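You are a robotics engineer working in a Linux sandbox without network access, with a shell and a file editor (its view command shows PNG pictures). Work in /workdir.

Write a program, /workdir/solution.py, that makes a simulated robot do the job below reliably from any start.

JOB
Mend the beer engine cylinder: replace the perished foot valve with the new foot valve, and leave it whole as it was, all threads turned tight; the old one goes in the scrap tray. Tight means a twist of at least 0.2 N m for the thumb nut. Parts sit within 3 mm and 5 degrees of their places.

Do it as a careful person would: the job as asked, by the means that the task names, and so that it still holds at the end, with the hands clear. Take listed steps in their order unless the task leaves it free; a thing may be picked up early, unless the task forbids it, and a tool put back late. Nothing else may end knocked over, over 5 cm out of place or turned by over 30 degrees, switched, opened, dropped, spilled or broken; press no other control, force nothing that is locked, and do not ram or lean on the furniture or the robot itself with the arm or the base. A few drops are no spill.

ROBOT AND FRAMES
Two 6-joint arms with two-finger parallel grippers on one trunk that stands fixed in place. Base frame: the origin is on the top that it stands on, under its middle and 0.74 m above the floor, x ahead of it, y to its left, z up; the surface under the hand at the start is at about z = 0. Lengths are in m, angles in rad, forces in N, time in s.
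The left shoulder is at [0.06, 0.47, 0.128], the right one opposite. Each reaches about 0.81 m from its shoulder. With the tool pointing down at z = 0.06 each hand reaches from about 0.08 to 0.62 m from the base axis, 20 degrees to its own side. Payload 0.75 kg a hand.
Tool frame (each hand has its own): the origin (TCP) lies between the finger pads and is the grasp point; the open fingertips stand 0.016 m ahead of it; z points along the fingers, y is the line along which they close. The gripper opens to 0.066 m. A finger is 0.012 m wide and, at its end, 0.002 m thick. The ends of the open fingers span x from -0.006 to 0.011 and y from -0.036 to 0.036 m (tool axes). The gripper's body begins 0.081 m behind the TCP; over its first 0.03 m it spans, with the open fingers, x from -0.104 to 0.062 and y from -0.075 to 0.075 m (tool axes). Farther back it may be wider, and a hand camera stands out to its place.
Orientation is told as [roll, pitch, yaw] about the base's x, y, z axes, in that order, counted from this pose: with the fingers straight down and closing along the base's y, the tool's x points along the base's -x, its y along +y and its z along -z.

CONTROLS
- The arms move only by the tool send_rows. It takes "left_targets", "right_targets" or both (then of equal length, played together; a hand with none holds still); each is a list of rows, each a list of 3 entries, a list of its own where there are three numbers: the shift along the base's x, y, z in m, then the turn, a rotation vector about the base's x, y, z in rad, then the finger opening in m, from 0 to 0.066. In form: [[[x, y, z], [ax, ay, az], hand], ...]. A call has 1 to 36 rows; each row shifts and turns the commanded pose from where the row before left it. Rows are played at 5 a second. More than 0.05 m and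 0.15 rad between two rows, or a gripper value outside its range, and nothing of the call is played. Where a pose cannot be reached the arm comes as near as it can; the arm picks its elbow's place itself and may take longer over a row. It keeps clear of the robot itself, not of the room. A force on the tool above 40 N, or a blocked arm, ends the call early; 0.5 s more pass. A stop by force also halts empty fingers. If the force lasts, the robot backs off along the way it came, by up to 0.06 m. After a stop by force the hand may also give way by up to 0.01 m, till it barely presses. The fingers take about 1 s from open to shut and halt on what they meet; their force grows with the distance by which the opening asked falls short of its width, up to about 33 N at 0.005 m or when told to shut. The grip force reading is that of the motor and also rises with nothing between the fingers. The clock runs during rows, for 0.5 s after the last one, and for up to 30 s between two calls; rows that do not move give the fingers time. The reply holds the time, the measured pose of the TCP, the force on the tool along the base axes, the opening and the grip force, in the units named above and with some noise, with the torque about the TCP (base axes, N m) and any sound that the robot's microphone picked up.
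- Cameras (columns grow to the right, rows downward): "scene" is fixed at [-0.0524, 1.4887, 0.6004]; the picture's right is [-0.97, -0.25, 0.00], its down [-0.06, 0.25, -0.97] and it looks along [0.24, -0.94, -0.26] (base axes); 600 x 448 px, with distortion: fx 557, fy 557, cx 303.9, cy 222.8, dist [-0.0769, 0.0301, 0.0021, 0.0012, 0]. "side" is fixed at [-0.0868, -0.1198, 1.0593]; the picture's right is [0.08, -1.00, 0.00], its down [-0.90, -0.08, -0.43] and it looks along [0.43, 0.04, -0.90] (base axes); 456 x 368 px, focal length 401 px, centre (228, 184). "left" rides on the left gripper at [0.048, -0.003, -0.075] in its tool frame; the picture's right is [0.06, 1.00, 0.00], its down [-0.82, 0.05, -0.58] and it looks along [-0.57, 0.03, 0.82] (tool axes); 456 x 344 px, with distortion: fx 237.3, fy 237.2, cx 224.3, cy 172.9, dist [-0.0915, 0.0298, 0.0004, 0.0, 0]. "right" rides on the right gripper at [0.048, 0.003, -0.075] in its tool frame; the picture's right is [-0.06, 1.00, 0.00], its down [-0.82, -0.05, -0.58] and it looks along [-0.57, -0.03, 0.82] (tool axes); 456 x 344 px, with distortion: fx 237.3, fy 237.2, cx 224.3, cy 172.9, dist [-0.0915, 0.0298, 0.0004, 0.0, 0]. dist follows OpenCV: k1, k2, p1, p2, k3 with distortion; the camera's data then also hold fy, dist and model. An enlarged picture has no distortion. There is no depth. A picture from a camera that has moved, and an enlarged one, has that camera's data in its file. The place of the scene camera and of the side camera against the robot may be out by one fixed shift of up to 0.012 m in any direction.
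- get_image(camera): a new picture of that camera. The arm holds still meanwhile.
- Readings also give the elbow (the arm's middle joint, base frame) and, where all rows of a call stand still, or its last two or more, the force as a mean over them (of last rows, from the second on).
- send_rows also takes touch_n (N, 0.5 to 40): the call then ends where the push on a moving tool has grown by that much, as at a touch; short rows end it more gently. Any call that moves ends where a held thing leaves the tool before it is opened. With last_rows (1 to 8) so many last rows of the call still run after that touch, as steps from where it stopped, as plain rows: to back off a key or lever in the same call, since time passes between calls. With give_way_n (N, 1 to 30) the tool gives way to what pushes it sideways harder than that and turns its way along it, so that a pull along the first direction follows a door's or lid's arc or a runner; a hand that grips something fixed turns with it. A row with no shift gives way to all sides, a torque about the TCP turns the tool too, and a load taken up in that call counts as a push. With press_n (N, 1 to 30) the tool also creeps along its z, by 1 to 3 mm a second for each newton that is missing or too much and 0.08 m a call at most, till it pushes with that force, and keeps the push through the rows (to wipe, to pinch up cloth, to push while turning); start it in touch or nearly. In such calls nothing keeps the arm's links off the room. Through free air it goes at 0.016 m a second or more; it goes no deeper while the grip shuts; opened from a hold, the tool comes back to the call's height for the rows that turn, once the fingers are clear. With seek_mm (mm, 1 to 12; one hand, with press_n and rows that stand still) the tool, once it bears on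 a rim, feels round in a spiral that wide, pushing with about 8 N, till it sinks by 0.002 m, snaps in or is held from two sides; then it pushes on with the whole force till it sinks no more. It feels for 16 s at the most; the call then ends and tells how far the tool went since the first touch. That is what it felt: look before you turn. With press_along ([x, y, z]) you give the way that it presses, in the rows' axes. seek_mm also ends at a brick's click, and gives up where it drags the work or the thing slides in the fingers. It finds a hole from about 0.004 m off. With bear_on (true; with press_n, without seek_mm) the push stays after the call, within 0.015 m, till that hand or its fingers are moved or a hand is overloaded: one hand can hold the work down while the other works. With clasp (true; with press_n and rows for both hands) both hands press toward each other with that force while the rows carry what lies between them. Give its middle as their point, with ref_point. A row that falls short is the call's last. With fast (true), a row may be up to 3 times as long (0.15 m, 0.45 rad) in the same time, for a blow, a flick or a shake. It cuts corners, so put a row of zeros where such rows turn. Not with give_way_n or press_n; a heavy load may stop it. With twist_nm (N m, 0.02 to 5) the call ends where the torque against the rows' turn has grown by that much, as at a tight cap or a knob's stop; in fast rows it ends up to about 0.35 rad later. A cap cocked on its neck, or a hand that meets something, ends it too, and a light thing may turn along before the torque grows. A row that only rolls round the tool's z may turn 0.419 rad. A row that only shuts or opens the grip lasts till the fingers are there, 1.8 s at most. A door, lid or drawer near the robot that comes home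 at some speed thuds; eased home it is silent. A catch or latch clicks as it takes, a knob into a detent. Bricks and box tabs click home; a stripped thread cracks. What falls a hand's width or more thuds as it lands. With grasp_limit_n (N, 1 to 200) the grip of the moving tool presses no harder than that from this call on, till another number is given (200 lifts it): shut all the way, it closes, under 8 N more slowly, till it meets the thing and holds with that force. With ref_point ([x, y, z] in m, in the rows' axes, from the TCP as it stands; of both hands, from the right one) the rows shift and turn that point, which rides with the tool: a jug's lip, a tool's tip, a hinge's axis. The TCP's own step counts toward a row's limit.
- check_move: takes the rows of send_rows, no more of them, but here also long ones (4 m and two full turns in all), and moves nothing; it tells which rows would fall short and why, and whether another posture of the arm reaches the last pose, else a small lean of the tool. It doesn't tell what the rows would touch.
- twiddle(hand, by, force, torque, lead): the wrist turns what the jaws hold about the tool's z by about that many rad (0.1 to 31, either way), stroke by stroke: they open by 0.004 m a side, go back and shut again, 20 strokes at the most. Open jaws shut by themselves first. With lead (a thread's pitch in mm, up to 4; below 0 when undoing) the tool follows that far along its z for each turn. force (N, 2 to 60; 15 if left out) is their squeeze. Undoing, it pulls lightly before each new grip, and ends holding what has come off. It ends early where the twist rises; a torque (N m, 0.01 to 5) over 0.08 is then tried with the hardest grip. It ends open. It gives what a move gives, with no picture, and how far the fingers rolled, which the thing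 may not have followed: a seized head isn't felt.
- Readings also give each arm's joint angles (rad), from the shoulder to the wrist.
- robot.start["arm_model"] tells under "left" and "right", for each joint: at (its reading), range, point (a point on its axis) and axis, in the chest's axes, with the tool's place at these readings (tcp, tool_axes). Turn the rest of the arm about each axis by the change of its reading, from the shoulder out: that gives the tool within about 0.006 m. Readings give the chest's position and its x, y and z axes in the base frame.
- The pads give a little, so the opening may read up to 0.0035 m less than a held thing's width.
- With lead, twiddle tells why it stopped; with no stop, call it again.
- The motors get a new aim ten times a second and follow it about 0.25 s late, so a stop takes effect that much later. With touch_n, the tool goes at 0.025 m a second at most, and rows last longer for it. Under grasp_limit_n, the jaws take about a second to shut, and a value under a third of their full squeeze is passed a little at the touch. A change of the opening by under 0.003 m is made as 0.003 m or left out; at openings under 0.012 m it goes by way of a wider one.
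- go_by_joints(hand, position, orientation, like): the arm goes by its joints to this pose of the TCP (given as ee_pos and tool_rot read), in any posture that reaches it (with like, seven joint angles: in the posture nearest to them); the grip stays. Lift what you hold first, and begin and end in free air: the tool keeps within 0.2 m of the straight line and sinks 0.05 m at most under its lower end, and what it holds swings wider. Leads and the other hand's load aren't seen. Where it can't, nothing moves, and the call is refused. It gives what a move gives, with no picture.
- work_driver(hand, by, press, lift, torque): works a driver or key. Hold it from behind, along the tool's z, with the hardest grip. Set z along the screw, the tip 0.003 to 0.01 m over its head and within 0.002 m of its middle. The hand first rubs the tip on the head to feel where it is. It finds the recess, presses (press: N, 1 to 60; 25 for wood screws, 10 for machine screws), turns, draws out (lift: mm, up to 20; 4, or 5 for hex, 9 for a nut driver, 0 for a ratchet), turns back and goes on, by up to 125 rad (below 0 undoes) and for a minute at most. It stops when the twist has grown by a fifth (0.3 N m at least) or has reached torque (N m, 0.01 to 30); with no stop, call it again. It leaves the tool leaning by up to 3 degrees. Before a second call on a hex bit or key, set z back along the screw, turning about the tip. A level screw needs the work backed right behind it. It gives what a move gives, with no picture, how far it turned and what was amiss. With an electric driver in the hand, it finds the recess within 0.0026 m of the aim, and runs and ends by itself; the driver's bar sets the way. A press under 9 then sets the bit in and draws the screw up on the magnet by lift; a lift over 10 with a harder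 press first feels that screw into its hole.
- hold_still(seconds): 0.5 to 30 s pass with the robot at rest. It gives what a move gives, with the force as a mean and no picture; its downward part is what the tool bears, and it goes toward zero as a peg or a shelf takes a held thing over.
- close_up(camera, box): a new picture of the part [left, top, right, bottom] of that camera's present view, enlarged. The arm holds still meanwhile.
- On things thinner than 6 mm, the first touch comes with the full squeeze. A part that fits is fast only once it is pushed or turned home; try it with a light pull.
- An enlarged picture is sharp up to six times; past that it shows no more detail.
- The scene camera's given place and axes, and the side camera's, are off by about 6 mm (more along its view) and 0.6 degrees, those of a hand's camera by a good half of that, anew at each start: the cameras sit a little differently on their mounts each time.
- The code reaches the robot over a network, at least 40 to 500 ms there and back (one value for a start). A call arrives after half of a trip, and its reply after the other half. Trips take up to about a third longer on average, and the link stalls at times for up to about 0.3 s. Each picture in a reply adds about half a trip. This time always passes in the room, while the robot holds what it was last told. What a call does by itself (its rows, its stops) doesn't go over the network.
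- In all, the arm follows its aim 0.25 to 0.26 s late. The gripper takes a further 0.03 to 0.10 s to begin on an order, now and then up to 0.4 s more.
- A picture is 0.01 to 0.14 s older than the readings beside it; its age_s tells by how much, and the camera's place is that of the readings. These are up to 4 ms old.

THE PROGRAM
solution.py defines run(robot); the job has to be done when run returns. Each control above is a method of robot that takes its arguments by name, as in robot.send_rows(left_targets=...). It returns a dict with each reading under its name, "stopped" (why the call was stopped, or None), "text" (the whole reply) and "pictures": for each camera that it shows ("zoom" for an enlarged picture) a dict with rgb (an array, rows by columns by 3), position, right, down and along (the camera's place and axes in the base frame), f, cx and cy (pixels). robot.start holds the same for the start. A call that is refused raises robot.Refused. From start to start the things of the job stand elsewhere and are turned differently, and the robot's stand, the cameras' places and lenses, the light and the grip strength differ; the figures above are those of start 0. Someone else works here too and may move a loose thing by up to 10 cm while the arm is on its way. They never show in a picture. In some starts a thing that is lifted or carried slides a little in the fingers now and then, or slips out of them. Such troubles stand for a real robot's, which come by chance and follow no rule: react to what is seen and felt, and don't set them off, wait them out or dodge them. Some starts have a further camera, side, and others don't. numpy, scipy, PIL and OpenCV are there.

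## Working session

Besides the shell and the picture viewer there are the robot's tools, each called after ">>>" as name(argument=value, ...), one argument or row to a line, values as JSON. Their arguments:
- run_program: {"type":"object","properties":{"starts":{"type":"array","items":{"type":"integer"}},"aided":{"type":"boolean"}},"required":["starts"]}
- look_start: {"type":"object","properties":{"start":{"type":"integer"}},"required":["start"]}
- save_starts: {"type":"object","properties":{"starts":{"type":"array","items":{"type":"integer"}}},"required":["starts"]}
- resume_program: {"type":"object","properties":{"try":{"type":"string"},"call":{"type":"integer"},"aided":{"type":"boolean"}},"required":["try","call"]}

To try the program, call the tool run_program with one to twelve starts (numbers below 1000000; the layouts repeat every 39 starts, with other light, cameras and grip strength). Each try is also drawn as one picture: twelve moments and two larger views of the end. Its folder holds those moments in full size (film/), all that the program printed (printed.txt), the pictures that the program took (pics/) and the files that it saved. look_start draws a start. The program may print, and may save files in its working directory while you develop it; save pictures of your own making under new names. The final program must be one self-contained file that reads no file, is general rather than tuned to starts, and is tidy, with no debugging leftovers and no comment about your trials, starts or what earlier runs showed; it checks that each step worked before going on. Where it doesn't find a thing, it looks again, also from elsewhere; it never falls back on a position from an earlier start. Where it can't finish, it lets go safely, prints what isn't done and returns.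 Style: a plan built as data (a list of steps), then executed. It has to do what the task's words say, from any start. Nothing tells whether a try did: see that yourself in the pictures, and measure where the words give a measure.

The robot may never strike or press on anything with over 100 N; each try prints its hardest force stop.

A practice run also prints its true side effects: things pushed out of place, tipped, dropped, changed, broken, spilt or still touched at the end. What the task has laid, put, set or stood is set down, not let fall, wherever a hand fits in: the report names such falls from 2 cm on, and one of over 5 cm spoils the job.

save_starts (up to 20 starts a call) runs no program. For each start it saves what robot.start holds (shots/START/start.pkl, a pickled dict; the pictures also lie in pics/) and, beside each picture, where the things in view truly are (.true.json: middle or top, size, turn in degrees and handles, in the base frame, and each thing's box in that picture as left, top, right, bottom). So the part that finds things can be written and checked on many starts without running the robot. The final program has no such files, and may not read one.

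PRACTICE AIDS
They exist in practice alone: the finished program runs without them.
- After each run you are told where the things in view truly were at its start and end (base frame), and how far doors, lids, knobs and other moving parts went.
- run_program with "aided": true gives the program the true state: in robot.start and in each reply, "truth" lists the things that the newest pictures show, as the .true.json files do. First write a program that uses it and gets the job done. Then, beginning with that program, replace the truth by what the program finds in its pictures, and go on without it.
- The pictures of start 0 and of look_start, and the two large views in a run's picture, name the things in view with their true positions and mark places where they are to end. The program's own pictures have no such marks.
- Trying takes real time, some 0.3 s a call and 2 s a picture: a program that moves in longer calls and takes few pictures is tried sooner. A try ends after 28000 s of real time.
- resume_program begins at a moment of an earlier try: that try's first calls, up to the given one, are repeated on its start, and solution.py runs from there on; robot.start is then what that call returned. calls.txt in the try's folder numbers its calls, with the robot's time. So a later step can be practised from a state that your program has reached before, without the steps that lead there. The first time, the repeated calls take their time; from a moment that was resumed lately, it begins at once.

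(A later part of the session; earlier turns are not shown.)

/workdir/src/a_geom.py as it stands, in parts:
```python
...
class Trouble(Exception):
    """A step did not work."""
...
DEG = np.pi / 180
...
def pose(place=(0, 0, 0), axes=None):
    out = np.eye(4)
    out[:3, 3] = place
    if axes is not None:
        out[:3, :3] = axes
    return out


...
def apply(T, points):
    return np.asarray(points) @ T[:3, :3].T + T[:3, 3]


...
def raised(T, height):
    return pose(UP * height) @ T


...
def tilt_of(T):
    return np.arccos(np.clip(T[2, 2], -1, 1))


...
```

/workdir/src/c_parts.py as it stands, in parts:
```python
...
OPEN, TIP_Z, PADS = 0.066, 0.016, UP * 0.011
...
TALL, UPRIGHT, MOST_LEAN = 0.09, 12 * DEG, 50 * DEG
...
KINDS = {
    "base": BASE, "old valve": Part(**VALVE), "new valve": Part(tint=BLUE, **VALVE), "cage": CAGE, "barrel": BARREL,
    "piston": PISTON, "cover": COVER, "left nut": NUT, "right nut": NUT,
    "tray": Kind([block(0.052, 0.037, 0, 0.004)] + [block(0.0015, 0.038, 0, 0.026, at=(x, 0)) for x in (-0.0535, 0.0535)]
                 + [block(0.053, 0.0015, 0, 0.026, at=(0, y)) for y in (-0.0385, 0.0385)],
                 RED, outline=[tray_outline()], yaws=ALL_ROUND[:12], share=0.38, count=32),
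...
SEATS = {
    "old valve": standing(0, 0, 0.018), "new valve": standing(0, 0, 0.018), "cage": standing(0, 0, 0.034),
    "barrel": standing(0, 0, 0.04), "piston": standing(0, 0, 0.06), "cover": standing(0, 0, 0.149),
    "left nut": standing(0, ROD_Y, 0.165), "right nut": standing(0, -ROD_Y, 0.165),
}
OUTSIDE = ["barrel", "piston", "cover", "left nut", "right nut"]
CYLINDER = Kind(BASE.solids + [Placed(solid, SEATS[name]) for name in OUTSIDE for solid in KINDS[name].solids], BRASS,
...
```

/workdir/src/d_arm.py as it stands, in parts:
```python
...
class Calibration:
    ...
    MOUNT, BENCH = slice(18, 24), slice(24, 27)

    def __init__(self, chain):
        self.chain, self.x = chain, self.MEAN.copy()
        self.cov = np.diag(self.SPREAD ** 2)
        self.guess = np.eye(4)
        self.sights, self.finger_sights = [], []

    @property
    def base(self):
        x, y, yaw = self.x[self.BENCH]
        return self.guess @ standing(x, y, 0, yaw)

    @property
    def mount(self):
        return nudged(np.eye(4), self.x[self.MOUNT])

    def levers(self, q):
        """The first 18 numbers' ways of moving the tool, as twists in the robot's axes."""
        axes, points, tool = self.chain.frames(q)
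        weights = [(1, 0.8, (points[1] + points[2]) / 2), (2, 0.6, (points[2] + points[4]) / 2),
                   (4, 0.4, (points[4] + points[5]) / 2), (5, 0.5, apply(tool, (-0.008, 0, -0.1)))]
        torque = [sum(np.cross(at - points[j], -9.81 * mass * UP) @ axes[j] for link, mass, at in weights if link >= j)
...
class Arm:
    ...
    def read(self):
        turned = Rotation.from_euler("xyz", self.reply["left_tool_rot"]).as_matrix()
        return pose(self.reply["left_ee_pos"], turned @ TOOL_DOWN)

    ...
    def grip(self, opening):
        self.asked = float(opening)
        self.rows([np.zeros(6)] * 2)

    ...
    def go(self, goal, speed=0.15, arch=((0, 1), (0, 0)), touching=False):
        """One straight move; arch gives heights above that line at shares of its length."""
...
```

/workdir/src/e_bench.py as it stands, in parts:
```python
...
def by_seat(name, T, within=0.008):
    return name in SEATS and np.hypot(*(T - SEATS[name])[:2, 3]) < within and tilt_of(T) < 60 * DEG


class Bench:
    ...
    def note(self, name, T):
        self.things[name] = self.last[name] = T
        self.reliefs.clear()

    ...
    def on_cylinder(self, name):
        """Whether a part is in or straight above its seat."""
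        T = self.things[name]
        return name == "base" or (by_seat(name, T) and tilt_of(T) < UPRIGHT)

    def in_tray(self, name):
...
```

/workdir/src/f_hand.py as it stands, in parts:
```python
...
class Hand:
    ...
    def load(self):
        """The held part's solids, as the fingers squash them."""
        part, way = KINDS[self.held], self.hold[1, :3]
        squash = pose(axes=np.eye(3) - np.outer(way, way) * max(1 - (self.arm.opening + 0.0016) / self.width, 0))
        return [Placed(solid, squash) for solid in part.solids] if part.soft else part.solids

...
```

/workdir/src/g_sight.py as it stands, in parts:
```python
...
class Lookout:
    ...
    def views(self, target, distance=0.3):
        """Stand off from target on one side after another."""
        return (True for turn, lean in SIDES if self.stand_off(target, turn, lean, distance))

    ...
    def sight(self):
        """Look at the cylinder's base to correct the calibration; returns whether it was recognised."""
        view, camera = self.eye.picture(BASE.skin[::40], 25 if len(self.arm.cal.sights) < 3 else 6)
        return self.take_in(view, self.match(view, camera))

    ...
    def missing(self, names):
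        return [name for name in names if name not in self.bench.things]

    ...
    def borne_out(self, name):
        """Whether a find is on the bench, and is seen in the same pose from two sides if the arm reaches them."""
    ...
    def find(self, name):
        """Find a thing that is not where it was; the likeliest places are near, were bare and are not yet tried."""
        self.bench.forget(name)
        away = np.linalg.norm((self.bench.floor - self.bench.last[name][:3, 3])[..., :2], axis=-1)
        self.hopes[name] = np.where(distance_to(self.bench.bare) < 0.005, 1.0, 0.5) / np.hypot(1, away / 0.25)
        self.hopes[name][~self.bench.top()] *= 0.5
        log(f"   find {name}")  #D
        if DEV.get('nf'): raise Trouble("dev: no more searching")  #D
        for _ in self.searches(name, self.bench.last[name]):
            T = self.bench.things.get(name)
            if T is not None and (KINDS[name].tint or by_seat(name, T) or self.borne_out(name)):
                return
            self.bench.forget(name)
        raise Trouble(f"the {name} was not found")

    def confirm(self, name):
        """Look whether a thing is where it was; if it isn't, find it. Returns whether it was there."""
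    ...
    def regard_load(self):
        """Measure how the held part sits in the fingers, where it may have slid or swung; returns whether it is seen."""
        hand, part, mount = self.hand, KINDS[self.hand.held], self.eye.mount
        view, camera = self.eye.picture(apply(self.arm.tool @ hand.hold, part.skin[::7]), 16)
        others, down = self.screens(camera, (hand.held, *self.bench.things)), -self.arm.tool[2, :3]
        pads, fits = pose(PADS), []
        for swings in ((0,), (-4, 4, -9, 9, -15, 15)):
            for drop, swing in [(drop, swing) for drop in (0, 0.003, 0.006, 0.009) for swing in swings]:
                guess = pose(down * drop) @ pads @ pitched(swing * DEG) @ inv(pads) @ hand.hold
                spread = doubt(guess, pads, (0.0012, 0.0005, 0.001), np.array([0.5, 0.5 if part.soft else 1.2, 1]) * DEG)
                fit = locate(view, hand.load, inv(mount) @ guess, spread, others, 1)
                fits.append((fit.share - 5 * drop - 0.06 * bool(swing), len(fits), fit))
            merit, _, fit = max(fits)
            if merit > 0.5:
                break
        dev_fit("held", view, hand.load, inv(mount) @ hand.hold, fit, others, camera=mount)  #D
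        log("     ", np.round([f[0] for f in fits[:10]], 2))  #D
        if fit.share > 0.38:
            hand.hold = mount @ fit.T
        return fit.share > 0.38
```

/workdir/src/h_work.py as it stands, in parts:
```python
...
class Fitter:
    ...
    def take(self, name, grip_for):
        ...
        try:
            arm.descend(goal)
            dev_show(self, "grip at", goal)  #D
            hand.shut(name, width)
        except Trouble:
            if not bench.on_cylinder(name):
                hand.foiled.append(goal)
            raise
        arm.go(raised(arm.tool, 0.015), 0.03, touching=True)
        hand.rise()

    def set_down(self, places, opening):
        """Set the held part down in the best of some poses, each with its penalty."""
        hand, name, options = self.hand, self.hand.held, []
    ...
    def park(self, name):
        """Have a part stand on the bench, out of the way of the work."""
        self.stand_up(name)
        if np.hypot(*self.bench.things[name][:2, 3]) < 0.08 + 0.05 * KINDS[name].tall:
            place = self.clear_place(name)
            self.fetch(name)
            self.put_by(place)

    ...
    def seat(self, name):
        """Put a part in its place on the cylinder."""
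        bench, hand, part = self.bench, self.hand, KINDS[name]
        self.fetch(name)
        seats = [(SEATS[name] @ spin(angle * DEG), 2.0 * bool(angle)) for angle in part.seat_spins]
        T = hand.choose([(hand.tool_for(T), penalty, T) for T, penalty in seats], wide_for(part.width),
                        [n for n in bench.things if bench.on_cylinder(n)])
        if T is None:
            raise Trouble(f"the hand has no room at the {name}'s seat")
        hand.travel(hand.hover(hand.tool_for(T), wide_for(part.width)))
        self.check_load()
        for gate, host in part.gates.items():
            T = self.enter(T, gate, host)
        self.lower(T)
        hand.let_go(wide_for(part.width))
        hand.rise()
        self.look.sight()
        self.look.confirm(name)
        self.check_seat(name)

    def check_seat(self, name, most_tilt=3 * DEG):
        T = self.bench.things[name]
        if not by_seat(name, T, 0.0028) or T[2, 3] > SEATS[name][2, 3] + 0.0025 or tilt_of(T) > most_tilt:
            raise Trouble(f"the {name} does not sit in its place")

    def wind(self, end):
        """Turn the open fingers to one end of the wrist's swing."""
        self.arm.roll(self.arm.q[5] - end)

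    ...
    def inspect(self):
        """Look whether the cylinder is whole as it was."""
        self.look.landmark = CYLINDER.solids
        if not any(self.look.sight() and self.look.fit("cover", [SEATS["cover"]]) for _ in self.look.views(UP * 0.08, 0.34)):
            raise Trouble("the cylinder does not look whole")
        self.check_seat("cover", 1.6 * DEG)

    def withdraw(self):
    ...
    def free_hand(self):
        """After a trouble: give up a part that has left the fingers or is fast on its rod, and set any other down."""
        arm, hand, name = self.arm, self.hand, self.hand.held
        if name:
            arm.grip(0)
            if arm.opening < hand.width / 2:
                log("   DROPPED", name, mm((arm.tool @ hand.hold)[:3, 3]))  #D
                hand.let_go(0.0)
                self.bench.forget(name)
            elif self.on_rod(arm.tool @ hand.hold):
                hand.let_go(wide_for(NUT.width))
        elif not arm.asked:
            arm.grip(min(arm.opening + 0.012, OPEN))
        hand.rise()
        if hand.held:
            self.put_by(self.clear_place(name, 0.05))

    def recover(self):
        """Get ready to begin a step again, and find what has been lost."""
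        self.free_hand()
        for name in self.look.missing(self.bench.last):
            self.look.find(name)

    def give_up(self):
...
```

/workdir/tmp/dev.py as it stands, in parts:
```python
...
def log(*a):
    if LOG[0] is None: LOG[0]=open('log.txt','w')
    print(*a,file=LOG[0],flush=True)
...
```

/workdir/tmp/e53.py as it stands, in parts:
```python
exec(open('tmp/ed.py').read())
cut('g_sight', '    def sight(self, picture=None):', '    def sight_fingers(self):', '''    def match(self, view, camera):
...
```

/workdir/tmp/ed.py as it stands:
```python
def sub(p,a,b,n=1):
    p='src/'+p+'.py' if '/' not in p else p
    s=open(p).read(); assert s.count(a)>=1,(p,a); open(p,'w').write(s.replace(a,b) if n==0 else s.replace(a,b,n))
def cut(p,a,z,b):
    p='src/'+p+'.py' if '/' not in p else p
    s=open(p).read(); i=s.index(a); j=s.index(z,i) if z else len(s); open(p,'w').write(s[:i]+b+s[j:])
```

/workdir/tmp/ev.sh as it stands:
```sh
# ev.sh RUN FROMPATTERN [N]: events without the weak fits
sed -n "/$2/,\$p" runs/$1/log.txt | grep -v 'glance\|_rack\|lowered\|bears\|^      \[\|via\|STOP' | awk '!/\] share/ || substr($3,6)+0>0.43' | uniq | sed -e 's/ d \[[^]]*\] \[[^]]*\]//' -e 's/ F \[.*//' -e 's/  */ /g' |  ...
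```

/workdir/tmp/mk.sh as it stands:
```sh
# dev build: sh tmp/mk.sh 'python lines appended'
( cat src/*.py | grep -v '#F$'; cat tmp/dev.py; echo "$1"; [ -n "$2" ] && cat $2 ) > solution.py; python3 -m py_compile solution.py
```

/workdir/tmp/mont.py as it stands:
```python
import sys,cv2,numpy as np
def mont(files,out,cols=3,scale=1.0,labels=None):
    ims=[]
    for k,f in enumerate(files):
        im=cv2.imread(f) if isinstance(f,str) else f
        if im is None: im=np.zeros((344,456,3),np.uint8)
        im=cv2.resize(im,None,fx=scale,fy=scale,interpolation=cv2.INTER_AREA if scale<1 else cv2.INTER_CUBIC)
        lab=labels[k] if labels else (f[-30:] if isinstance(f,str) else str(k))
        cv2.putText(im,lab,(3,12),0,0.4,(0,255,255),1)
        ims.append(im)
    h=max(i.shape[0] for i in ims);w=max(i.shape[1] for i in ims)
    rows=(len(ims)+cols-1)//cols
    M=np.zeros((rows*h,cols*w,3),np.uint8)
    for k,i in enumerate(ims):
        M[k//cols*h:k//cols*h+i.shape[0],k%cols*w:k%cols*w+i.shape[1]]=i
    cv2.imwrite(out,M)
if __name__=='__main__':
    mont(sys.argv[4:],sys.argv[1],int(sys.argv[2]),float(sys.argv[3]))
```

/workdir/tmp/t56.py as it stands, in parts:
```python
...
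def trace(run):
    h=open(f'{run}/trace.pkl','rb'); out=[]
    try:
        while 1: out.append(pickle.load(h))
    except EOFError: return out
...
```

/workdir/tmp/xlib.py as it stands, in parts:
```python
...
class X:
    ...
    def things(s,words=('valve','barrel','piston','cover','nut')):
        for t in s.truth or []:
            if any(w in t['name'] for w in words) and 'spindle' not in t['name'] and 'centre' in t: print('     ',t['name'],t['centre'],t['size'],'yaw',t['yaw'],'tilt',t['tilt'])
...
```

View /workdir/tmp/m.png

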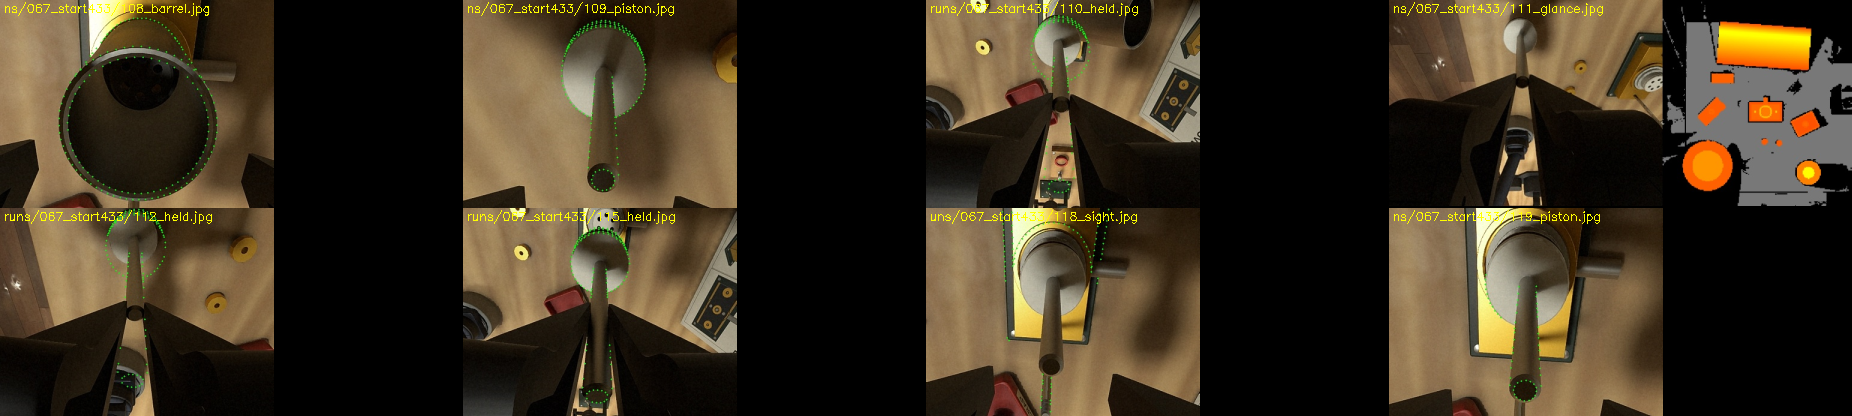

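```bash
cd /workdir && cat > tmp/e54.py <<'EOF'
exec(open('tmp/ed.py').read())
sub('c_parts', '''OUTSIDE = ["barrel"''', '''UNDER = {"cage": "new valve", "barrel": "cage", "piston": "barrel", "cover": "piston"}
OUTSIDE = ["barrel"''')
sub('e_bench', '''        T = self.things[name]
        return name == "base" or (by_seat(name, T) and tilt_of(T) < UPRIGHT)
''', '''        T = self.things.get(name)
        return name == "base" or (T is not None and by_seat(name, T) and tilt_of(T) < UPRIGHT)

    def sits(self, name, most_tilt=3 * DEG):
        """Whether a part is right down in its seat."""
        T = self.things[name]
        return by_seat(name, T, 0.0028) and T[2, 3] < SEATS[name][2, 3] + 0.0025 and tilt_of(T) < most_tilt
''')
sub('h_work', '''        """Put a part in its place on the cylinder."""
        bench, hand, part = self.bench, self.hand, KINDS[name]
''', '''        """Put a part in its place on the cylinder, but first the one under it, if that has been knocked off."""
        bench, hand, part = self.bench, self.hand, KINDS[name]
        if name in UNDER and not bench.sits(UNDER[name]):
            self.park(name)
            self.seat(UNDER[name])
''')
cut('h_work', '''        self.check_seat(name)
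''', '''    def wind(self, end):''', '''        if not bench.sits(name):
            raise Trouble(f"the {name} does not sit in its place")

''')
sub('h_work', '''        self.check_seat("cover", 1.6 * DEG)
''', '''        if not self.bench.sits("cover", 1.6 * DEG):
            raise Trouble("the cover is not level")
''')
sub('h_work', '''        """Get ready to begin a step again, and find what has been lost."""
        self.free_hand()
        for name in self.look.missing(self.bench.last):
            self.look.find(name)
''', '''        """Get ready to begin a step again: find what has been lost, and look whether it knocked a part off the base."""
        bench, look = self.bench, self.look
        self.free_hand()
        for name in look.missing(bench.last):
            look.find(name)
        for name in () if bench.on_cylinder("cover") else filter(bench.on_cylinder, ("barrel", "cage", "new valve")):
            if any(look.views(apply(SEATS[name], KINDS[name].middle), 0.25)):
                look.sight()
                if look.confirm(name):
                    break
''')
EOF
python3 tmp/e54.py && grep -n 'check_seat' src/*.py; sh tmp/mk.sh 'RESUME=("067_start433",12); LAST=14'; sh tmp/ev.sh 067_start431 '^STEP 9' 22 140
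```

```text
STEP 9 fit the new valve t=428 call 281 cpu 42
 choose room 0.028 clutter 0.05 yaw -27.0 lean [-0.9 -1.8] at [109.5 31.4 40.2]
 [063_new_valve] share 0.64/0.61 n 421 at [110.2 30.2 -0.4] tilt 0.1 yaw 30.0
 grip at t=436 off [ 0. 0.7 -0.3] [0.3 0.3 0.1]
 shut on new valve: 0.0
TROUBLE the fingers did not get the new valve t 437.7 call 287 at [111.9 29.9 39.1] ['seat:1964', 'fetch:1887', 'take:1784', 'shut:1366']
 choose room 0.02 clutter 0.04 yaw -72.0 lean [-1.9 -0.6] at [110.7 28.8 39.6]
 find new valve
 [066_new_valve] share 0.80/0.70 n 169 at [114.9 -49.4 26. ] tilt 120.5 yaw -89.1
TROUBLE the hand has no room at the new valve t 445.5 call 295 at [ 60.3 73.7 208.1] ['seat:1964', 'fetch:1887', 'take:1765']
 choose room 0.012 clutter 0.02 yaw -85.2 lean [-30.4 -2.6] at [113.3 -30.5 27.5]
 [074_new_valve] share 0.56/0.52 n 309 at [115.4 -51.1 22.5] tilt 121.6 yaw -4.5
 grip at t=485 off [-0.2 -0.4 -0.9] [-0. 0.2 -0.1]
 shut on new valve: 22.0
 choose room 0.02 clutter 0.00 yaw -107.4 lean [31.1 -9.9] at [-162.5 40.3 19.2]
 [075_held] share 0.69/0.66 n 257 at [-15.4 0. 10.8] tilt 90.7 yaw 89.8
 find new valve
 [077_new_valve] share 0.69/0.65 n 182 at [-162.7 32. 0.9] tilt 57.2 yaw 55.7
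 choose room 0.012 clutter 0.00 yaw -137.8 lean [-14.2 15.7] at [-150.4 43.6 22.9]
 [084_new_valve] share 0.63/0.60 n 405 at [-162.5 33.2 2.4] tilt 56.9 yaw -25.1
 grip at t=534 off [ 0.7 -0.1 -1.5] [0.3 0.4 0.3]
 shut on new valve: 21.7
```

>>> resume_program(
  try="067_start433",
  call=501,
)

```text
start 433: the program ran to its end; ended at 1012 s after 110 calls; force stops 0; side effects: none; picture: runs/068_start433/film.png
truly, at the start (base frame, m): foot valve middle [0.332, 0.313, 0.017], turned -177.0 degrees; valve cage middle [0.291, 0.185, 0.047], turned -94.0 degrees; steel barrel middle [0.291, 0.185, 0.097], turned -94.0 degrees; piston middle [0.291, 0.185, 0.136], turned -94.0 degrees; top cover middle [0.291, 0.185, 0.165], turned -94.0 degrees; thumb nut middle [0.294, 0.235, 0.172], turned -94.0 degrees; thumb nut middle [0.288, 0.135, 0.172], turned -94.0 degrees; scrap tray top [0.221, 0.005, 0.004], turned 112.0 degrees; tasting glass middle [0.286, -0.621, 0.035], turned 86.0 degrees; tasting glass middle [0.374, -0.627, 0.035], turned 86.0 degrees; tasting glass middle [0.199, -0.615, 0.035], turned 86.0 degrees; red miniature middle [0.368, -0.712, 0.053], turned -94.0 degrees; leaflet middle [0.575, -0.354, 0.133], turned -94.0 degrees; valve spindle middle [0.34, -0.219, 0.043], turned 86.0 degrees; coil spring middle [0.282, -0.215, 0.037], turned 86.0 degrees; leaflet middle [0.593, 0.176, 0.133], turned -98.0 degrees
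truly, at the end (base frame, m): foot valve middle [0.291, 0.186, 0.035], turned -114.0 degrees; valve cage middle [0.292, 0.185, 0.047], turned -94.0 degrees; steel barrel middle [0.291, 0.186, 0.098], turned -94.0 degrees; piston middle [0.291, 0.186, 0.136], turned -125.0 degrees; top cover middle [0.291, 0.186, 0.165], turned -94.0 degrees; thumb nut middle [0.14, 0.132, 0.007], turned 165.0 degrees; thumb nut middle [0.152, 0.199, 0.007], turned 140.0 degrees; perished foot valve middle [0.222, 0.004, 0.021], turned -102.0 degrees; scrap tray top [0.221, 0.005, 0.004], turned 112.0 degrees; scrap tray middle [0.221, 0.005, 0.013], turned 112.0 degrees; leaflet middle [0.593, 0.176, 0.133], turned -98.0 degrees; tasting glass middle [0.286, -0.621, 0.035], turned 86.0 degrees; tasting glass middle [0.374, -0.627, 0.035], turned 86.0 degrees; tasting glass middle [0.199, -0.615, 0.035], turned 86.0 degrees; red miniature middle [0.368, -0.712, 0.053], turned -94.0 degrees; leaflet middle [0.575, -0.354, 0.133], turned -94.0 degrees
Trouble while trying to put back the piston: the arm was stopped (stopped in row 1 (left hand): the held thing left the tool; the commanded pose is now the measured one)
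```

```bash
cd /workdir && sh tmp/ev.sh 068_start433 '^STEP 12' 24 140; cat tmp/drop.py; python3 - <<'EOF'
import pickle
f=open('runs/067_start433/trace.pkl','rb')
try:
    while True:
        n,k,a,r,s=pickle.load(f)
        if 509<=n<=517: print(n,k,len(a.get('left_targets',[])),r['time'],r['left_ee_pos'],r['left_ft_force'],r['left_opening'],r['left_grasp_force'],s[-3:])
except EOFError: pass
EOF
```

```text
STEP 12 put back the piston t=867 call 501 cpu 1
 choose room 0.028 clutter 0.00 yaw -120.3 lean [-4.3 2.5] at [-221.9 -36.9 121.1]
 [109_piston] share 0.69/0.67 n 246 at [-220.7 -36.2 -0.6] tilt 0.2 yaw -30.3
 grip at t=877 off [ 0.2 0.6 -1.1] [0.3 0.1 0.4]
 shut on piston: 8.9
 choose room 0.028 clutter 0.00 yaw -89.6 lean [-4.9 0.4] at [ 0.1 -0.1 180.5]
TROUBLE the arm was stopped (stopped in row 1 (left hand): the held thing left the tool; the commanded pose is now the measured one) t 882.9
 DROPPED piston [-217.2 -38. 51.8]
 find piston
 [110_piston] share 0.79/0.76 n 163 at [-230.5 -42. -0.8] tilt 0.4 yaw -0.1
 [111_piston] share 0.80/0.78 n 260 at [-230.9 -39.7 -1.7] tilt 0.6 yaw -0.0
 [112_sight] share 0.76/0.76 n 451 
 [113_barrel] share 0.71/0.68 n 247 at [-0.6 1.4 38.9] tilt 0.5 yaw -0.2
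 choose room 0.028 clutter 0.00 yaw -90.0 lean [-5. 0.] at [-231. -40.3 120.9]
 [114_piston] share 0.77/0.75 n 249 at [-231.1 -40.5 -1. ] tilt 0.2 yaw -0.1
 grip at t=915 off [ 0.4 -0. -0.1] [ 0.1 -0.4 -0.1]
 shut on piston: 9.2
 choose room 0.028 clutter 0.00 yaw -90.3 lean [-4.8 -0.5] at [ -0.1 -0.6 181.4]
 [115_held] share 0.74/0.73 n 181 at [ 10.6 -0.4 120.1] tilt 175.0 yaw 89.8
 [116_held] share 0.75/0.72 n 174 at [ 10.5 -0.3 120.2] tilt 175.0 yaw 89.8
 [117_sight] share 0.81/0.78 n 108 
 gate 0.155 try 0 t=935 off [-0.3 1.1 -0.6] [-0. -0.1 -0.1]
 in? t=936 off [ 1.5 -2.6 -1. ] [-0.6 -0.4 -0.1]
 in? t=938 off [ 0.1 -0.7 -4.7] [-0.1 -0. 0. ]
def arm_drops(f):
    rng=np.random.default_rng(int(abs(sum(DEV['start']['left_ee_pos']))*1e4)+SEED)
    todo={int(k):round(rng.uniform(0.15,0.95),2) for k in rng.choice(POOL,NDROPS,replace=False)}; log('START',todo); print('drops',todo); rows=f.arm.rows
    def dropping(steps,**o):
        if DEV['step'] in todo and f.hand.held and len(steps)>4 and any(x.name=='reach' for x in traceback.extract_stack()):
            n=max(1,int(len(steps)*todo.pop(DEV['step']))); a=f.arm; w=min(a.opening+0.012,OPEN)
            a.call('send_rows',left_targets=[[s[:3].tolist(),s[3:].tolist(),0.0 if i<n else w] for i,s in enumerate((steps+[np.zeros(6)]*3)[:n+3])])
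            a.grip(0); log('INJECTED DROP',f.hand.held); raise Trouble('injected drop')
        return rows(steps,**o)
    f.arm.rows=dropping
_dev_step=dev_step
def dev_step(f,number,purpose):
    if 'step' not in DEV: arm_drops(f)
    DEV['step']=number
    return _dev_step(f,number,purpose)
509 send_rows 1 877.4 [0.0748, 0.1682, 0.1439] [0.0, -2.0, -1.0] 0.0396 0.1 ['settle', 'go', 'rows']
510 send_rows 4 879.1 [0.075, 0.1681, 0.1236] [0.5, 0.1, 0.8] 0.0396 0.0 ['settle', 'go', 'rows']
511 send_rows 1 880.1 [0.0735, 0.1685, 0.1205] [-0.7, -0.3, 1.3] 0.0396 0.0 ['settle', 'go', 'rows']
512 send_rows 2 881.8 [0.0728, 0.1694, 0.118] [0.1, -0.7, 1.5] 0.0089 33.7 ['shut', 'grip', 'rows']
513 send_rows 3 883.3 [0.0726, 0.169, 0.1317] [-0.4, 0.4, -3.1] 0.0089 32.7 ['take', 'go', 'rows']
514 send_rows 2 884.6 [0.0732, 0.1681, 0.1648] [0.2, 0.1, -2.1] 0.0104 0.4 ['plumb', 'go', 'rows']
515 send_rows 10 887.5 [0.2938, 0.1857, 0.3119] [-2.4, 3.3, -3.9] 0.0089 32.3 ['reach', 'go', 'rows']
517 send_rows 2 890.4 [0.294, 0.1855, 0.3119] [-2.7, 3.0, -3.9] 0.0089 33.2 ['free_hand', 'grip', 'rows']
```

```bash
cd /workdir && cat > tmp/e55.py <<'EOF'
exec(open('tmp/ed.py').read())
sub('g_sight', '''        pads, fits = pose(PADS), []
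        for swings in ((0,), (-4, 4, -9, 9, -15, 15)):
            for drop, swing in [(drop, swing) for drop in (0, 0.003, 0.006, 0.009) for swing in swings]:
''', '''        pads, fits = pose(PADS), []
        drops = np.arange(0, part.length - part.tip if part.tall else 0.01, 0.003)
        for trials in product(drops[:4], [0]), product(drops[:4], (-4, 4, -9, 9, -15, 15)), product(drops[4:], [0]):
            for drop, swing in trials:
''')
sub('g_sight', 'for trials in', 'for slides in')
sub('g_sight', 'for drop, swing in trials', 'for drop, swing in slides')
sub('g_sight', 'fit.share - 5 * drop - 0.06', 'fit.share - 5 * min(drop, 0.02) - 0.06')
sub('h_work', '''        arm.go(raised(arm.tool, 0.015), 0.03, touching=True)
        hand.rise()
''', '''        arm.go(raised(arm.tool, 0.015), 0.03, touching=True)
        hand.rise()
        if KINDS[name].tall:
            look.regard_load()
''')
EOF
python3 tmp/e55.py; cat > tmp/x5.py <<'EOF'
def hook(f):
    rise=f.hand.rise; st={}
    def slipping():
        if f.hand.held=="piston" and not st:
            st[1]=1; f.arm.go(raised(f.arm.tool,0.026),0.05); f.arm.grip(0.013); f.arm.grip(0); log('INJECTED SLIDE')
        rise()
    f.hand.rise=slipping
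    f.park("barrel"); f.bench.note("barrel",SEATS["barrel"]); log('INJECTED KNOCK'); f.recover()
HOOKS[12]=hook
EOF
sh tmp/mk.sh 'RESUME=("067_start433",12); LAST=13' tmp/x5.py
```

```text
(no output)
```

>>> resume_program(
  try="067_start433",
  call=501,
)

```text
start 433: the program ran to its end; ended at 1252 s after 218 calls; force stops 0; side effects: none; picture: runs/069_start433/film.png
truly, at the start (base frame, m): foot valve middle [0.332, 0.313, 0.017], turned -177.0 degrees; valve cage middle [0.291, 0.185, 0.047], turned -94.0 degrees; steel barrel middle [0.291, 0.185, 0.097], turned -94.0 degrees; piston middle [0.291, 0.185, 0.136], turned -94.0 degrees; top cover middle [0.291, 0.185, 0.165], turned -94.0 degrees; thumb nut middle [0.294, 0.235, 0.172], turned -94.0 degrees; thumb nut middle [0.288, 0.135, 0.172], turned -94.0 degrees; scrap tray top [0.221, 0.005, 0.004], turned 112.0 degrees; tasting glass middle [0.286, -0.621, 0.035], turned 86.0 degrees; tasting glass middle [0.374, -0.627, 0.035], turned 86.0 degrees; tasting glass middle [0.199, -0.615, 0.035], turned 86.0 degrees; red miniature middle [0.368, -0.712, 0.053], turned -94.0 degrees; leaflet middle [0.575, -0.354, 0.133], turned -94.0 degrees; valve spindle middle [0.34, -0.219, 0.043], turned 86.0 degrees; coil spring middle [0.282, -0.215, 0.037], turned 86.0 degrees; leaflet middle [0.593, 0.176, 0.133], turned -98.0 degrees
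truly, at the end (base frame, m): valve cage middle [0.291, 0.185, 0.047], turned -93.0 degrees; steel barrel middle [0.291, 0.186, 0.098], turned -64.0 degrees; piston middle [0.29, 0.186, 0.136], turned 48.0 degrees; top cover middle [0.308, 0.437, 0.016], turned -49.0 degrees; thumb nut middle [0.14, 0.132, 0.007], turned 165.0 degrees; thumb nut middle [0.152, 0.199, 0.007], turned 140.0 degrees; perished foot valve middle [0.222, 0.004, 0.021], turned -102.0 degrees; scrap tray top [0.221, 0.005, 0.004], turned 112.0 degrees; scrap tray middle [0.221, 0.005, 0.013], turned 112.0 degrees; tasting glass middle [0.286, -0.621, 0.035], turned 86.0 degrees; leaflet middle [0.593, 0.176, 0.133], turned -98.0 degrees; tasting glass middle [0.374, -0.627, 0.035], turned 86.0 degrees; tasting glass middle [0.199, -0.615, 0.035], turned 86.0 degrees; red miniature middle [0.368, -0.712, 0.053], turned -94.0 degrees; leaflet middle [0.575, -0.354, 0.133], turned -94.0 degrees; valve spindle middle [0.34, -0.219, 0.043], turned 86.0 degrees
Trouble while trying to put back the piston: the piston does not sit in its place
Trouble while trying to put back the piston: the fingers did not get the piston
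```

```bash
cd /workdir && sh tmp/ev.sh 069_start433 'INJECTED KNOCK' 50 130 | grep -v 'in?\|choose'
```

```text
INJECTED KNOCK
 [116_sight] share 0.76/0.74 n 452 
 find barrel
 [120_barrel] share 0.57/0.54 n 115 at [ 2.4 -35.9 35.9] tilt 93.3 yaw -90.6
 [127_barrel] share 0.50/0.47 n 117 at [-41.4 32.9 33.5] tilt 91.9 yaw -177.2
 [143_barrel] share 0.69/0.54 n 93 at [-46.5 156.1 0.9] tilt 0.9 yaw -0.0
 [145_barrel] share 0.66/0.59 n 245 at [-44.5 155.9 -0.8] tilt 0.1 yaw -0.0
 [146_sight] share 0.75/0.72 n 472 
 [147_cage] share 0.65/0.62 n 656 at [ 0.1 -0.6 34. ] tilt 0.2 yaw -0.3
 [148_barrel] share 0.70/0.64 n 239 at [-45. 155.4 -1.3] tilt 0.2 yaw -0.0
 grip at t=1043 off [ 1.1 -0.3 1.1] [-0.1 -0.5 0.1]
 shut on barrel: 55.1
 [149_held] share 0.70/0.69 n 201 at [ 1.6 -0.6 103.4] tilt 179.6 yaw 90.6
 [150_held] share 0.67/0.67 n 201 at [ 1.6 -0.5 103.3] tilt 179.7 yaw 90.6
 [151_held] share 0.67/0.61 n 201 at [ 1.8 -0.5 103.3] tilt 179.6 yaw 90.6
 [152_sight] share 0.77/0.69 n 112 
 gate 0.045 try 0 t=1062 off [ 0.2 -0.2 -0.4] [-0.2 -0.4 -0.1]
 [153_sight] share 0.78/0.67 n 130 
 [154_barrel] share 0.62/0.56 n 244 at [-0.8 0.7 38.9] tilt 0.5 yaw 0.2
 [155_piston] share 0.74/0.71 n 238 at [-221. -36.1 -0.8] tilt 0.2 yaw -30.3
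 grip at t=1080 off [ 0.3 -0.5 -0.8] [-0.1 0. 0.1]
 shut on piston: 8.9
INJECTED SLIDE
 [157_held] share 0.53/0.45 n 130 at [ 24.7 -2.2 165.2] tilt 172.2 yaw 89.4
 [159_sight] share 0.75/0.72 n 194 
 gate 0.155 try 0 t=1102 off [-0.1 -0.1 0.7] [-0.1 0.2 0.1]
 [160_sight] share 0.82/0.71 n 107 
TROUBLE the piston does not sit in its place t 1119.4 call 648 at [ 0.2 -3.1 232.7] ['seat:1992']
 [162_sight] share 0.74/0.71 n 463 
 [163_barrel] share 0.66/0.63 n 215 at [-1.7 0.6 39.1] tilt 0.8 yaw 0.2
 grip at t=1141 off [ 0.5 -0.1 -0.4] [0.2 0.2 0.2]
 shut on piston: 0.0
TROUBLE the fingers did not get the piston t 1142.4 call 664 at [ 0.3 10.6 189. ] ['seat:1976', 'fetch:1896', 'take:1791', 'shut:1
 [165_sight] share 0.74/0.72 n 456 
 [166_barrel] share 0.67/0.64 n 216 at [-1.1 1.4 39. ] tilt 0.6 yaw 0.2
 find piston
 [169_piston] share 0.54/0.47 n 114 at [-15.9 13. 65.9] tilt 10.5 yaw 1.7
 [173_piston] share 0.57/0.47 n 198 at [ 4.9 0.1 46.9] tilt 10.6 yaw 2.3
```

```bash
cd /workdir && sed -n '/INJECTED SLIDE/,$p' runs/069_start433/log.txt | grep -v 'choose\|glance' | cut -c1-150 | head -70; python3 tmp/mont.py tmp/m.png 5 0.6 runs/069_start433/{156,157,158,161,167,168,169,170,173,174}_*.jpg
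```

```text
INJECTED SLIDE
  [156_held] share 0.19/0.11 n 153 d [-0.8  1.2  0.6] [-0.4 -0.4  0.2] at [ 10.7   0.7 120.9] tilt 175.5 yaw 89.8
      [0.19 0.17 0.17 0.15 0.12 0.09 0.1  0.1  0.16 0.1 ]
  [157_held] share 0.53/0.45 n 130 d [13.3 -1.8 44.9] [ 0.3  2.9 -0.1] at [ 24.7  -2.2 165.2] tilt 172.2 yaw 89.4
      [0.31 0.3  0.32 0.28 0.1  0.25 0.08 0.22 0.27 0.24]
  [158_held] share 0.44/0.40 n 211 d [ 2.8 -1.6  6.2] [ 0.4  0.4 -0.3] at [ 27.6  -3.8 171.4] tilt 171.8 yaw 89.1
      [0.38 0.39 0.41 0.4  0.32 0.37 0.08 0.22 0.22 0.22]
  [159_sight] share 0.75/0.72 n 194 d [ 0.3 -0.4 -0. ] [-0.  0. -0.] 
   gate 0.155 try 0 t=1102 off [-0.1 -0.1  0.7] [-0.1  0.2  0.1] F [-0.2, 1.0, -1.7] Tz -0.04 o 0.0 q5 -0.77
     in? t=1104 off [ 0.7 -1.5 -2.6] [-0.4 -0.1  0.1] F [2.5, -2.5, 2.5] Tz 0.04 o 0.0 q5 -0.76
     in? t=1105 off [-0.3 -1.7 -5.3] [-0.2 -0.2 -0.1] F [1.6, -2.6, 2.2] Tz 0.0 o 0.0 q5 -0.76
     in? t=1106 off [ 0.2  0.2 -9.3] [-0.1 -0.1 -0.1] F [2.1, -3.7, 2.4] Tz 0.01 o 0.0 q5 -0.77
   lowered t=1111 off [ 0.3 -0.7 -0.8] [-0.   0.1 -0.2] F [-0.2, -0.7, 2.2] Tz 0.04 o 0.0 q5 -0.80
   lowered t=1112 off [ 0.3 -0.7 -1.6] [-0.   0.1 -0.2] F [0.5, -0.4, 1.3] Tz -0.01 o 0.0 q5 -0.80
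   lowered t=1113 off [-0.1 -0.2 -3.8] [ 0.1  0.2 -0.2] F [1.0, -0.3, 1.9] Tz -0.04 o 0.0 q5 -0.80
   lowered t=1114 off [-0.2 -0.6 -6. ] [ 0.1  0.2 -0.2] F [-0.1, 0.3, 1.5] Tz -0.06 o 0.0 q5 -0.80
   lowered t=1115 off [-0.5 -0.5 -7.6] [ 0.2  0.1 -0.2] F [1.2, -1.0, 0.9] Tz -0.05 o 0.0 q5 -0.80
   bears t=1116 off [-0.2 -0.9 -7.6] [ 0.1  0.1 -0.2] F [0.4, 0.0, 0.3] Tz -0.03 o 0.0 q5 -0.80
  [160_sight] share 0.82/0.71 n 107 d [ 0.2 -0.2  0.7] [-0.   0.  -0.1] 
  [161_piston] share 0.41/0.37 n 231 d [-0.3  8.9 10.7] [1.7 0.6 0. ] at [-1.   8.3 63. ] tilt 1.9 yaw -0.1
TROUBLE the piston does not sit in its place t 1119.4 call 648 at [  0.2  -3.1 232.7] ['seat:1992']
  [162_sight] share 0.74/0.71 n 463 d [-0.3  0.   0.1] [ 0. -0.  0.] 
  [163_barrel] share 0.66/0.63 n 215 d [-0.9 -0.1  0.2] [-0.3  0.4  0. ] at [-1.7  0.6 39.1] tilt 0.8 yaw 0.2
  [164_piston] share 0.44/0.42 n 222 d [0.  0.2 4.1] [-1.4  0.1  0. ] at [-0.9  8.6 67.2] tilt 1.4 yaw -0.1
   grip at t=1141 off [ 0.5 -0.1 -0.4] [0.2 0.2 0.2] F [-3.0, 2.5, -1.1] Tz -0.08 o 40.0 q5 -0.81
   shut on piston: 0.0
TROUBLE the fingers did not get the piston t 1142.4 call 664 at [  0.3  10.6 189. ] ['seat:1976', 'fetch:1896', 'take:1791', 'shut:1372']
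  [165_sight] share 0.74/0.72 n 456 d [-0.1  0.   0.1] [0. 0. 0.] 
  [166_barrel] share 0.67/0.64 n 216 d [ 0.6  0.8 -0. ] [ 0.4 -0.3 -0. ] at [-1.1  1.4 39. ] tilt 0.6 yaw 0.2
  [167_piston] share 0.35/0.25 n 118 d [-5.  -5.3  4. ] [0.2 1.1 0. ] at [-5.9  3.3 71.1] tilt 1.2 yaw 164.9
   find piston
  [168_piston] share 0.45/0.39 n 167 d [-15.2  18.1   8.1] [ 1.7  1.2 -0.7] at [-15.2  18.1  68.1] tilt 2.0 yaw -0.7
  [169_piston] share 0.54/0.47 n 114 d [-15.9  13.   -6.1] [-8.9 -6.8  3.1] at [-15.9  13.   65.9] tilt 10.5 yaw 1.7
  [170_piston] share 0.47/0.42 n 183 d [ -6.1 -21.3   4.2] [-3.1 -1.   0.9] at [-22.   -8.3  70.1] tilt 13.0 yaw 2.3
  [171_piston] share 0.44/0.41 n 204 d [20.8  7.4 10.1] [-1.5 -2.8  2.3] at [ 4.9 20.4 76.1] tilt 11.0 yaw 3.9
  [172_piston] share 0.23/0.20 n 178 d [  4.1 -11.4  -2. ] [-1.5 -0.4  0.8] at [-11.8   1.6  63.9] tilt 11.7 yaw 2.3
  [173_piston] share 0.57/0.47 n 198 d [ 20.7 -12.9 -19. ] [-0.5 -0.8  0.6] at [ 4.9  0.1 46.9] tilt 10.6 yaw 2.3
  [174_piston] share 0.21/0.17 n 75 d [11.5  1.8 31.2] [ 58.3  89.2 -48.2] at [10.5 10.4 31.2] tilt 101.9 yaw 116.3
  [175_piston] share 0.62/0.53 n 169 d [-34.7  -5.7   5.9] [-0.6  2.4 -0.1] at [-224.9  -18.1    5.9] tilt 2.5 yaw -0.1
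  [177_piston] share 0.54/0.46 n 263 d [-6.2 -2.  -8. ] [-0.2  0.8 -0. ] at [-231.   -20.1   -2.1] tilt 3.2 yaw -0.1
  [178_piston] share 0.76/0.73 n 245 d [ 1.1 -0.1 -0.5] [0.  0.1 0. ] at [-229.9  -19.5   -0.6] tilt 0.1 yaw -0.1
   grip at t=1219 off [-0.2 -0.2 -0.5] [-0.2 -0.1  0. ] F [0.2, -0.1, 0.9] Tz 0.01 o 40.0 q5 -0.07
   shut on piston: 8.9
  [179_held] share 0.57/0.53 n 169 d [ 3.1 -0.8 10.2] [ 0.4  0.4 -0.1] at [ 14.6  -0.6 130.1] tilt 174.5 yaw 89.7
      [0.49 0.47 0.49 0.52]
  [180_held] share 0.72/0.70 n 184 d [-0.2  0.4  3.2] [-0.2 -0.   0.1] at [ 14.4  -0.3 133.3] tilt 174.5 yaw 89.8
      [0.65 0.7  0.67 0.55]
  [181_held] share 0.73/0.69 n 189 d [-0.  -0.  -0.1] [ 0.1 -0.1 -0. ] at [ 14.3  -0.3 133.2] tilt 174.6 yaw 89.8
      [0.73 0.66 0.59 0.54]
  [182_sight] share 0.81/0.79 n 125 d [0.2 0.  0.1] [ 0.3  0.1 -0.1] 
   gate 0.155 try 0 t=1237 off [ 0.2 -0.3  0.9] [-0.1 -0.1  0.1] F [1.9, -2.5, 0.3] Tz 0.06 o 8.9 q5 2.42
     in? t=1238 off [ 1.5 -0.1 -2.4] [-0.1 -0.1  0.1] F [2.6, -4.7, 0.5] Tz 0.04 o 8.9 q5 2.41
     in? t=1240 off [ 0.2  0.1 -5.8] [-0.1 -0.1  0.1] F [2.5, -3.5, -0.1] Tz -0.02 o 8.9 q5 2.42
   lowered t=1245 off [-0.4  0.2 -0.7] [0.  0.2 0. ] F [0.3, 0.5, 0.7] Tz -0.03 o 8.9 q5 2.44
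   bears t=1246 off [-0.4  0.2 -0.7] [0.  0.2 0. ] F [-0.3, -0.7, 4.4] Tz -0.03 o 8.9 q5 2.44
  [183_sight] share 0.80/0.78 n 132 d [-0.  -0.1  0.2] [ 0.1 -0.   0.1] 
  [184_piston] share 0.81/0.76 n 100 d [ 0.1  0.5 -0.1] [-0.2 -0.2  0. ] at [-0.7  0.8 59.2] tilt 0.2 yaw -180.0
STEP 13 put back the cover t=1251 call 719 cpu 85
```

View /workdir/tmp/m.png

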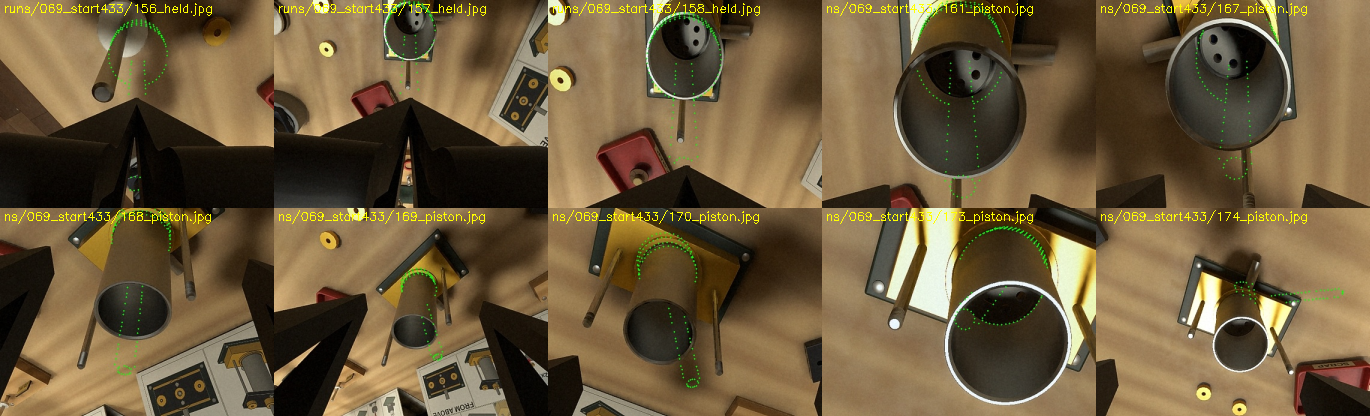

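```bash
cd /workdir && cat > tmp/e56.py <<'EOF'
exec(open('tmp/ed.py').read())
sub('f_hand', '''    @property
    def load(self):''', '''    @property
    def empty(self):
        """Whether the fingers have closed so far that the held part can't be between them."""
        return self.arm.opening < self.width / 2

    @property
    def load(self):''')
sub('g_sight', '''        hand, part, mount = self.hand, KINDS[self.hand.held], self.eye.mount
''', '''        hand, part, mount = self.hand, KINDS[self.hand.held], self.eye.mount
        if hand.empty:
            raise Trouble(f"the {hand.held} has left the fingers")
''')
sub('h_work', 'if arm.opening < hand.width / 2:', 'if hand.empty:')
sub('g_sight', '''            T = self.bench.things.get(name)
            if T is not None and (KINDS[name].tint or by_seat(name, T) or self.borne_out(name)):
''', '''            if name in self.bench.things and (KINDS[name].tint or self.bench.sits(name) or self.borne_out(name)):
''')
EOF
python3 tmp/e56.py; cat > tmp/x5.py <<'EOF'
def hook(f):
    rise=f.hand.rise; st={}
    def slipping():
        if f.hand.held=="piston" and not st:
            st[1]=1; f.arm.go(raised(f.arm.tool,0.016),0.05); f.arm.grip(0.013); f.arm.grip(0); log('INJECTED SLIDE')
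        rise()
    f.hand.rise=slipping
HOOKS[12]=hook
EOF
sh tmp/mk.sh 'RESUME=("067_start433",12); LAST=13' tmp/x5.py
```

```text
(no output)
```

>>> resume_program(
  try="067_start433",
  call=501,
)

```text
start 433: the program ran to its end; ended at 913 s after 33 calls; force stops 0; side effects: none; picture: runs/070_start433/film.png
truly, at the start (base frame, m): foot valve middle [0.332, 0.313, 0.017], turned -177.0 degrees; valve cage middle [0.291, 0.185, 0.047], turned -94.0 degrees; steel barrel middle [0.291, 0.185, 0.097], turned -94.0 degrees; piston middle [0.291, 0.185, 0.136], turned -94.0 degrees; top cover middle [0.291, 0.185, 0.165], turned -94.0 degrees; thumb nut middle [0.294, 0.235, 0.172], turned -94.0 degrees; thumb nut middle [0.288, 0.135, 0.172], turned -94.0 degrees; scrap tray top [0.221, 0.005, 0.004], turned 112.0 degrees; tasting glass middle [0.286, -0.621, 0.035], turned 86.0 degrees; tasting glass middle [0.374, -0.627, 0.035], turned 86.0 degrees; tasting glass middle [0.199, -0.615, 0.035], turned 86.0 degrees; red miniature middle [0.368, -0.712, 0.053], turned -94.0 degrees; leaflet middle [0.575, -0.354, 0.133], turned -94.0 degrees; valve spindle middle [0.34, -0.219, 0.043], turned 86.0 degrees; coil spring middle [0.282, -0.215, 0.037], turned 86.0 degrees; leaflet middle [0.593, 0.176, 0.133], turned -98.0 degrees
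truly, at the end (base frame, m): foot valve middle [0.291, 0.186, 0.035], turned -114.0 degrees; valve cage middle [0.292, 0.185, 0.047], turned -94.0 degrees; steel barrel middle [0.291, 0.186, 0.098], turned -94.0 degrees; piston middle [0.291, 0.186, 0.136], turned -94.0 degrees; top cover middle [0.308, 0.437, 0.016], turned -49.0 degrees; thumb nut middle [0.14, 0.132, 0.007], turned 165.0 degrees; thumb nut middle [0.152, 0.199, 0.007], turned 140.0 degrees; perished foot valve middle [0.222, 0.004, 0.021], turned -102.0 degrees; scrap tray top [0.221, 0.005, 0.004], turned 112.0 degrees; scrap tray middle [0.221, 0.005, 0.013], turned 112.0 degrees; tasting glass middle [0.286, -0.621, 0.035], turned 86.0 degrees; leaflet middle [0.593, 0.176, 0.133], turned -98.0 degrees; tasting glass middle [0.374, -0.627, 0.035], turned 86.0 degrees; tasting glass middle [0.199, -0.615, 0.035], turned 86.0 degrees; red miniature middle [0.368, -0.712, 0.053], turned -94.0 degrees; leaflet middle [0.575, -0.354, 0.133], turned -94.0 degrees
```

```bash
cd /workdir && sh tmp/ev.sh 070_start433 'INJECTED' 40 130 | grep -v 'in?\|choose'
```

```text
INJECTED SLIDE
 [110_held] share 0.67/0.62 n 153 at [ 17.2 -0.1 166. ] tilt 174.5 yaw 90.3
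 [111_held] share 0.72/0.64 n 215 at [ 17.2 -0.1 165.6] tilt 174.8 yaw 90.3
 [112_held] share 0.78/0.72 n 219 at [ 17.2 -0. 165.3] tilt 174.9 yaw 90.3
 [113_sight] share 0.74/0.73 n 179 
 gate 0.155 try 0 t=897 off [0.1 0.4 0.5] [ 0.1 0. -0.1]
 [114_sight] share 0.79/0.77 n 124 
 [115_piston] share 0.75/0.69 n 100 at [-0.5 0.5 58.1] tilt 0.4 yaw 0.1
STEP 13 put back the cover t=912 call 534 cpu 4
```

```bash
cd /workdir && cp -r src old/src_070 && sh tmp/mk.sh 'LAST=99'
```

```text
(no output)
```

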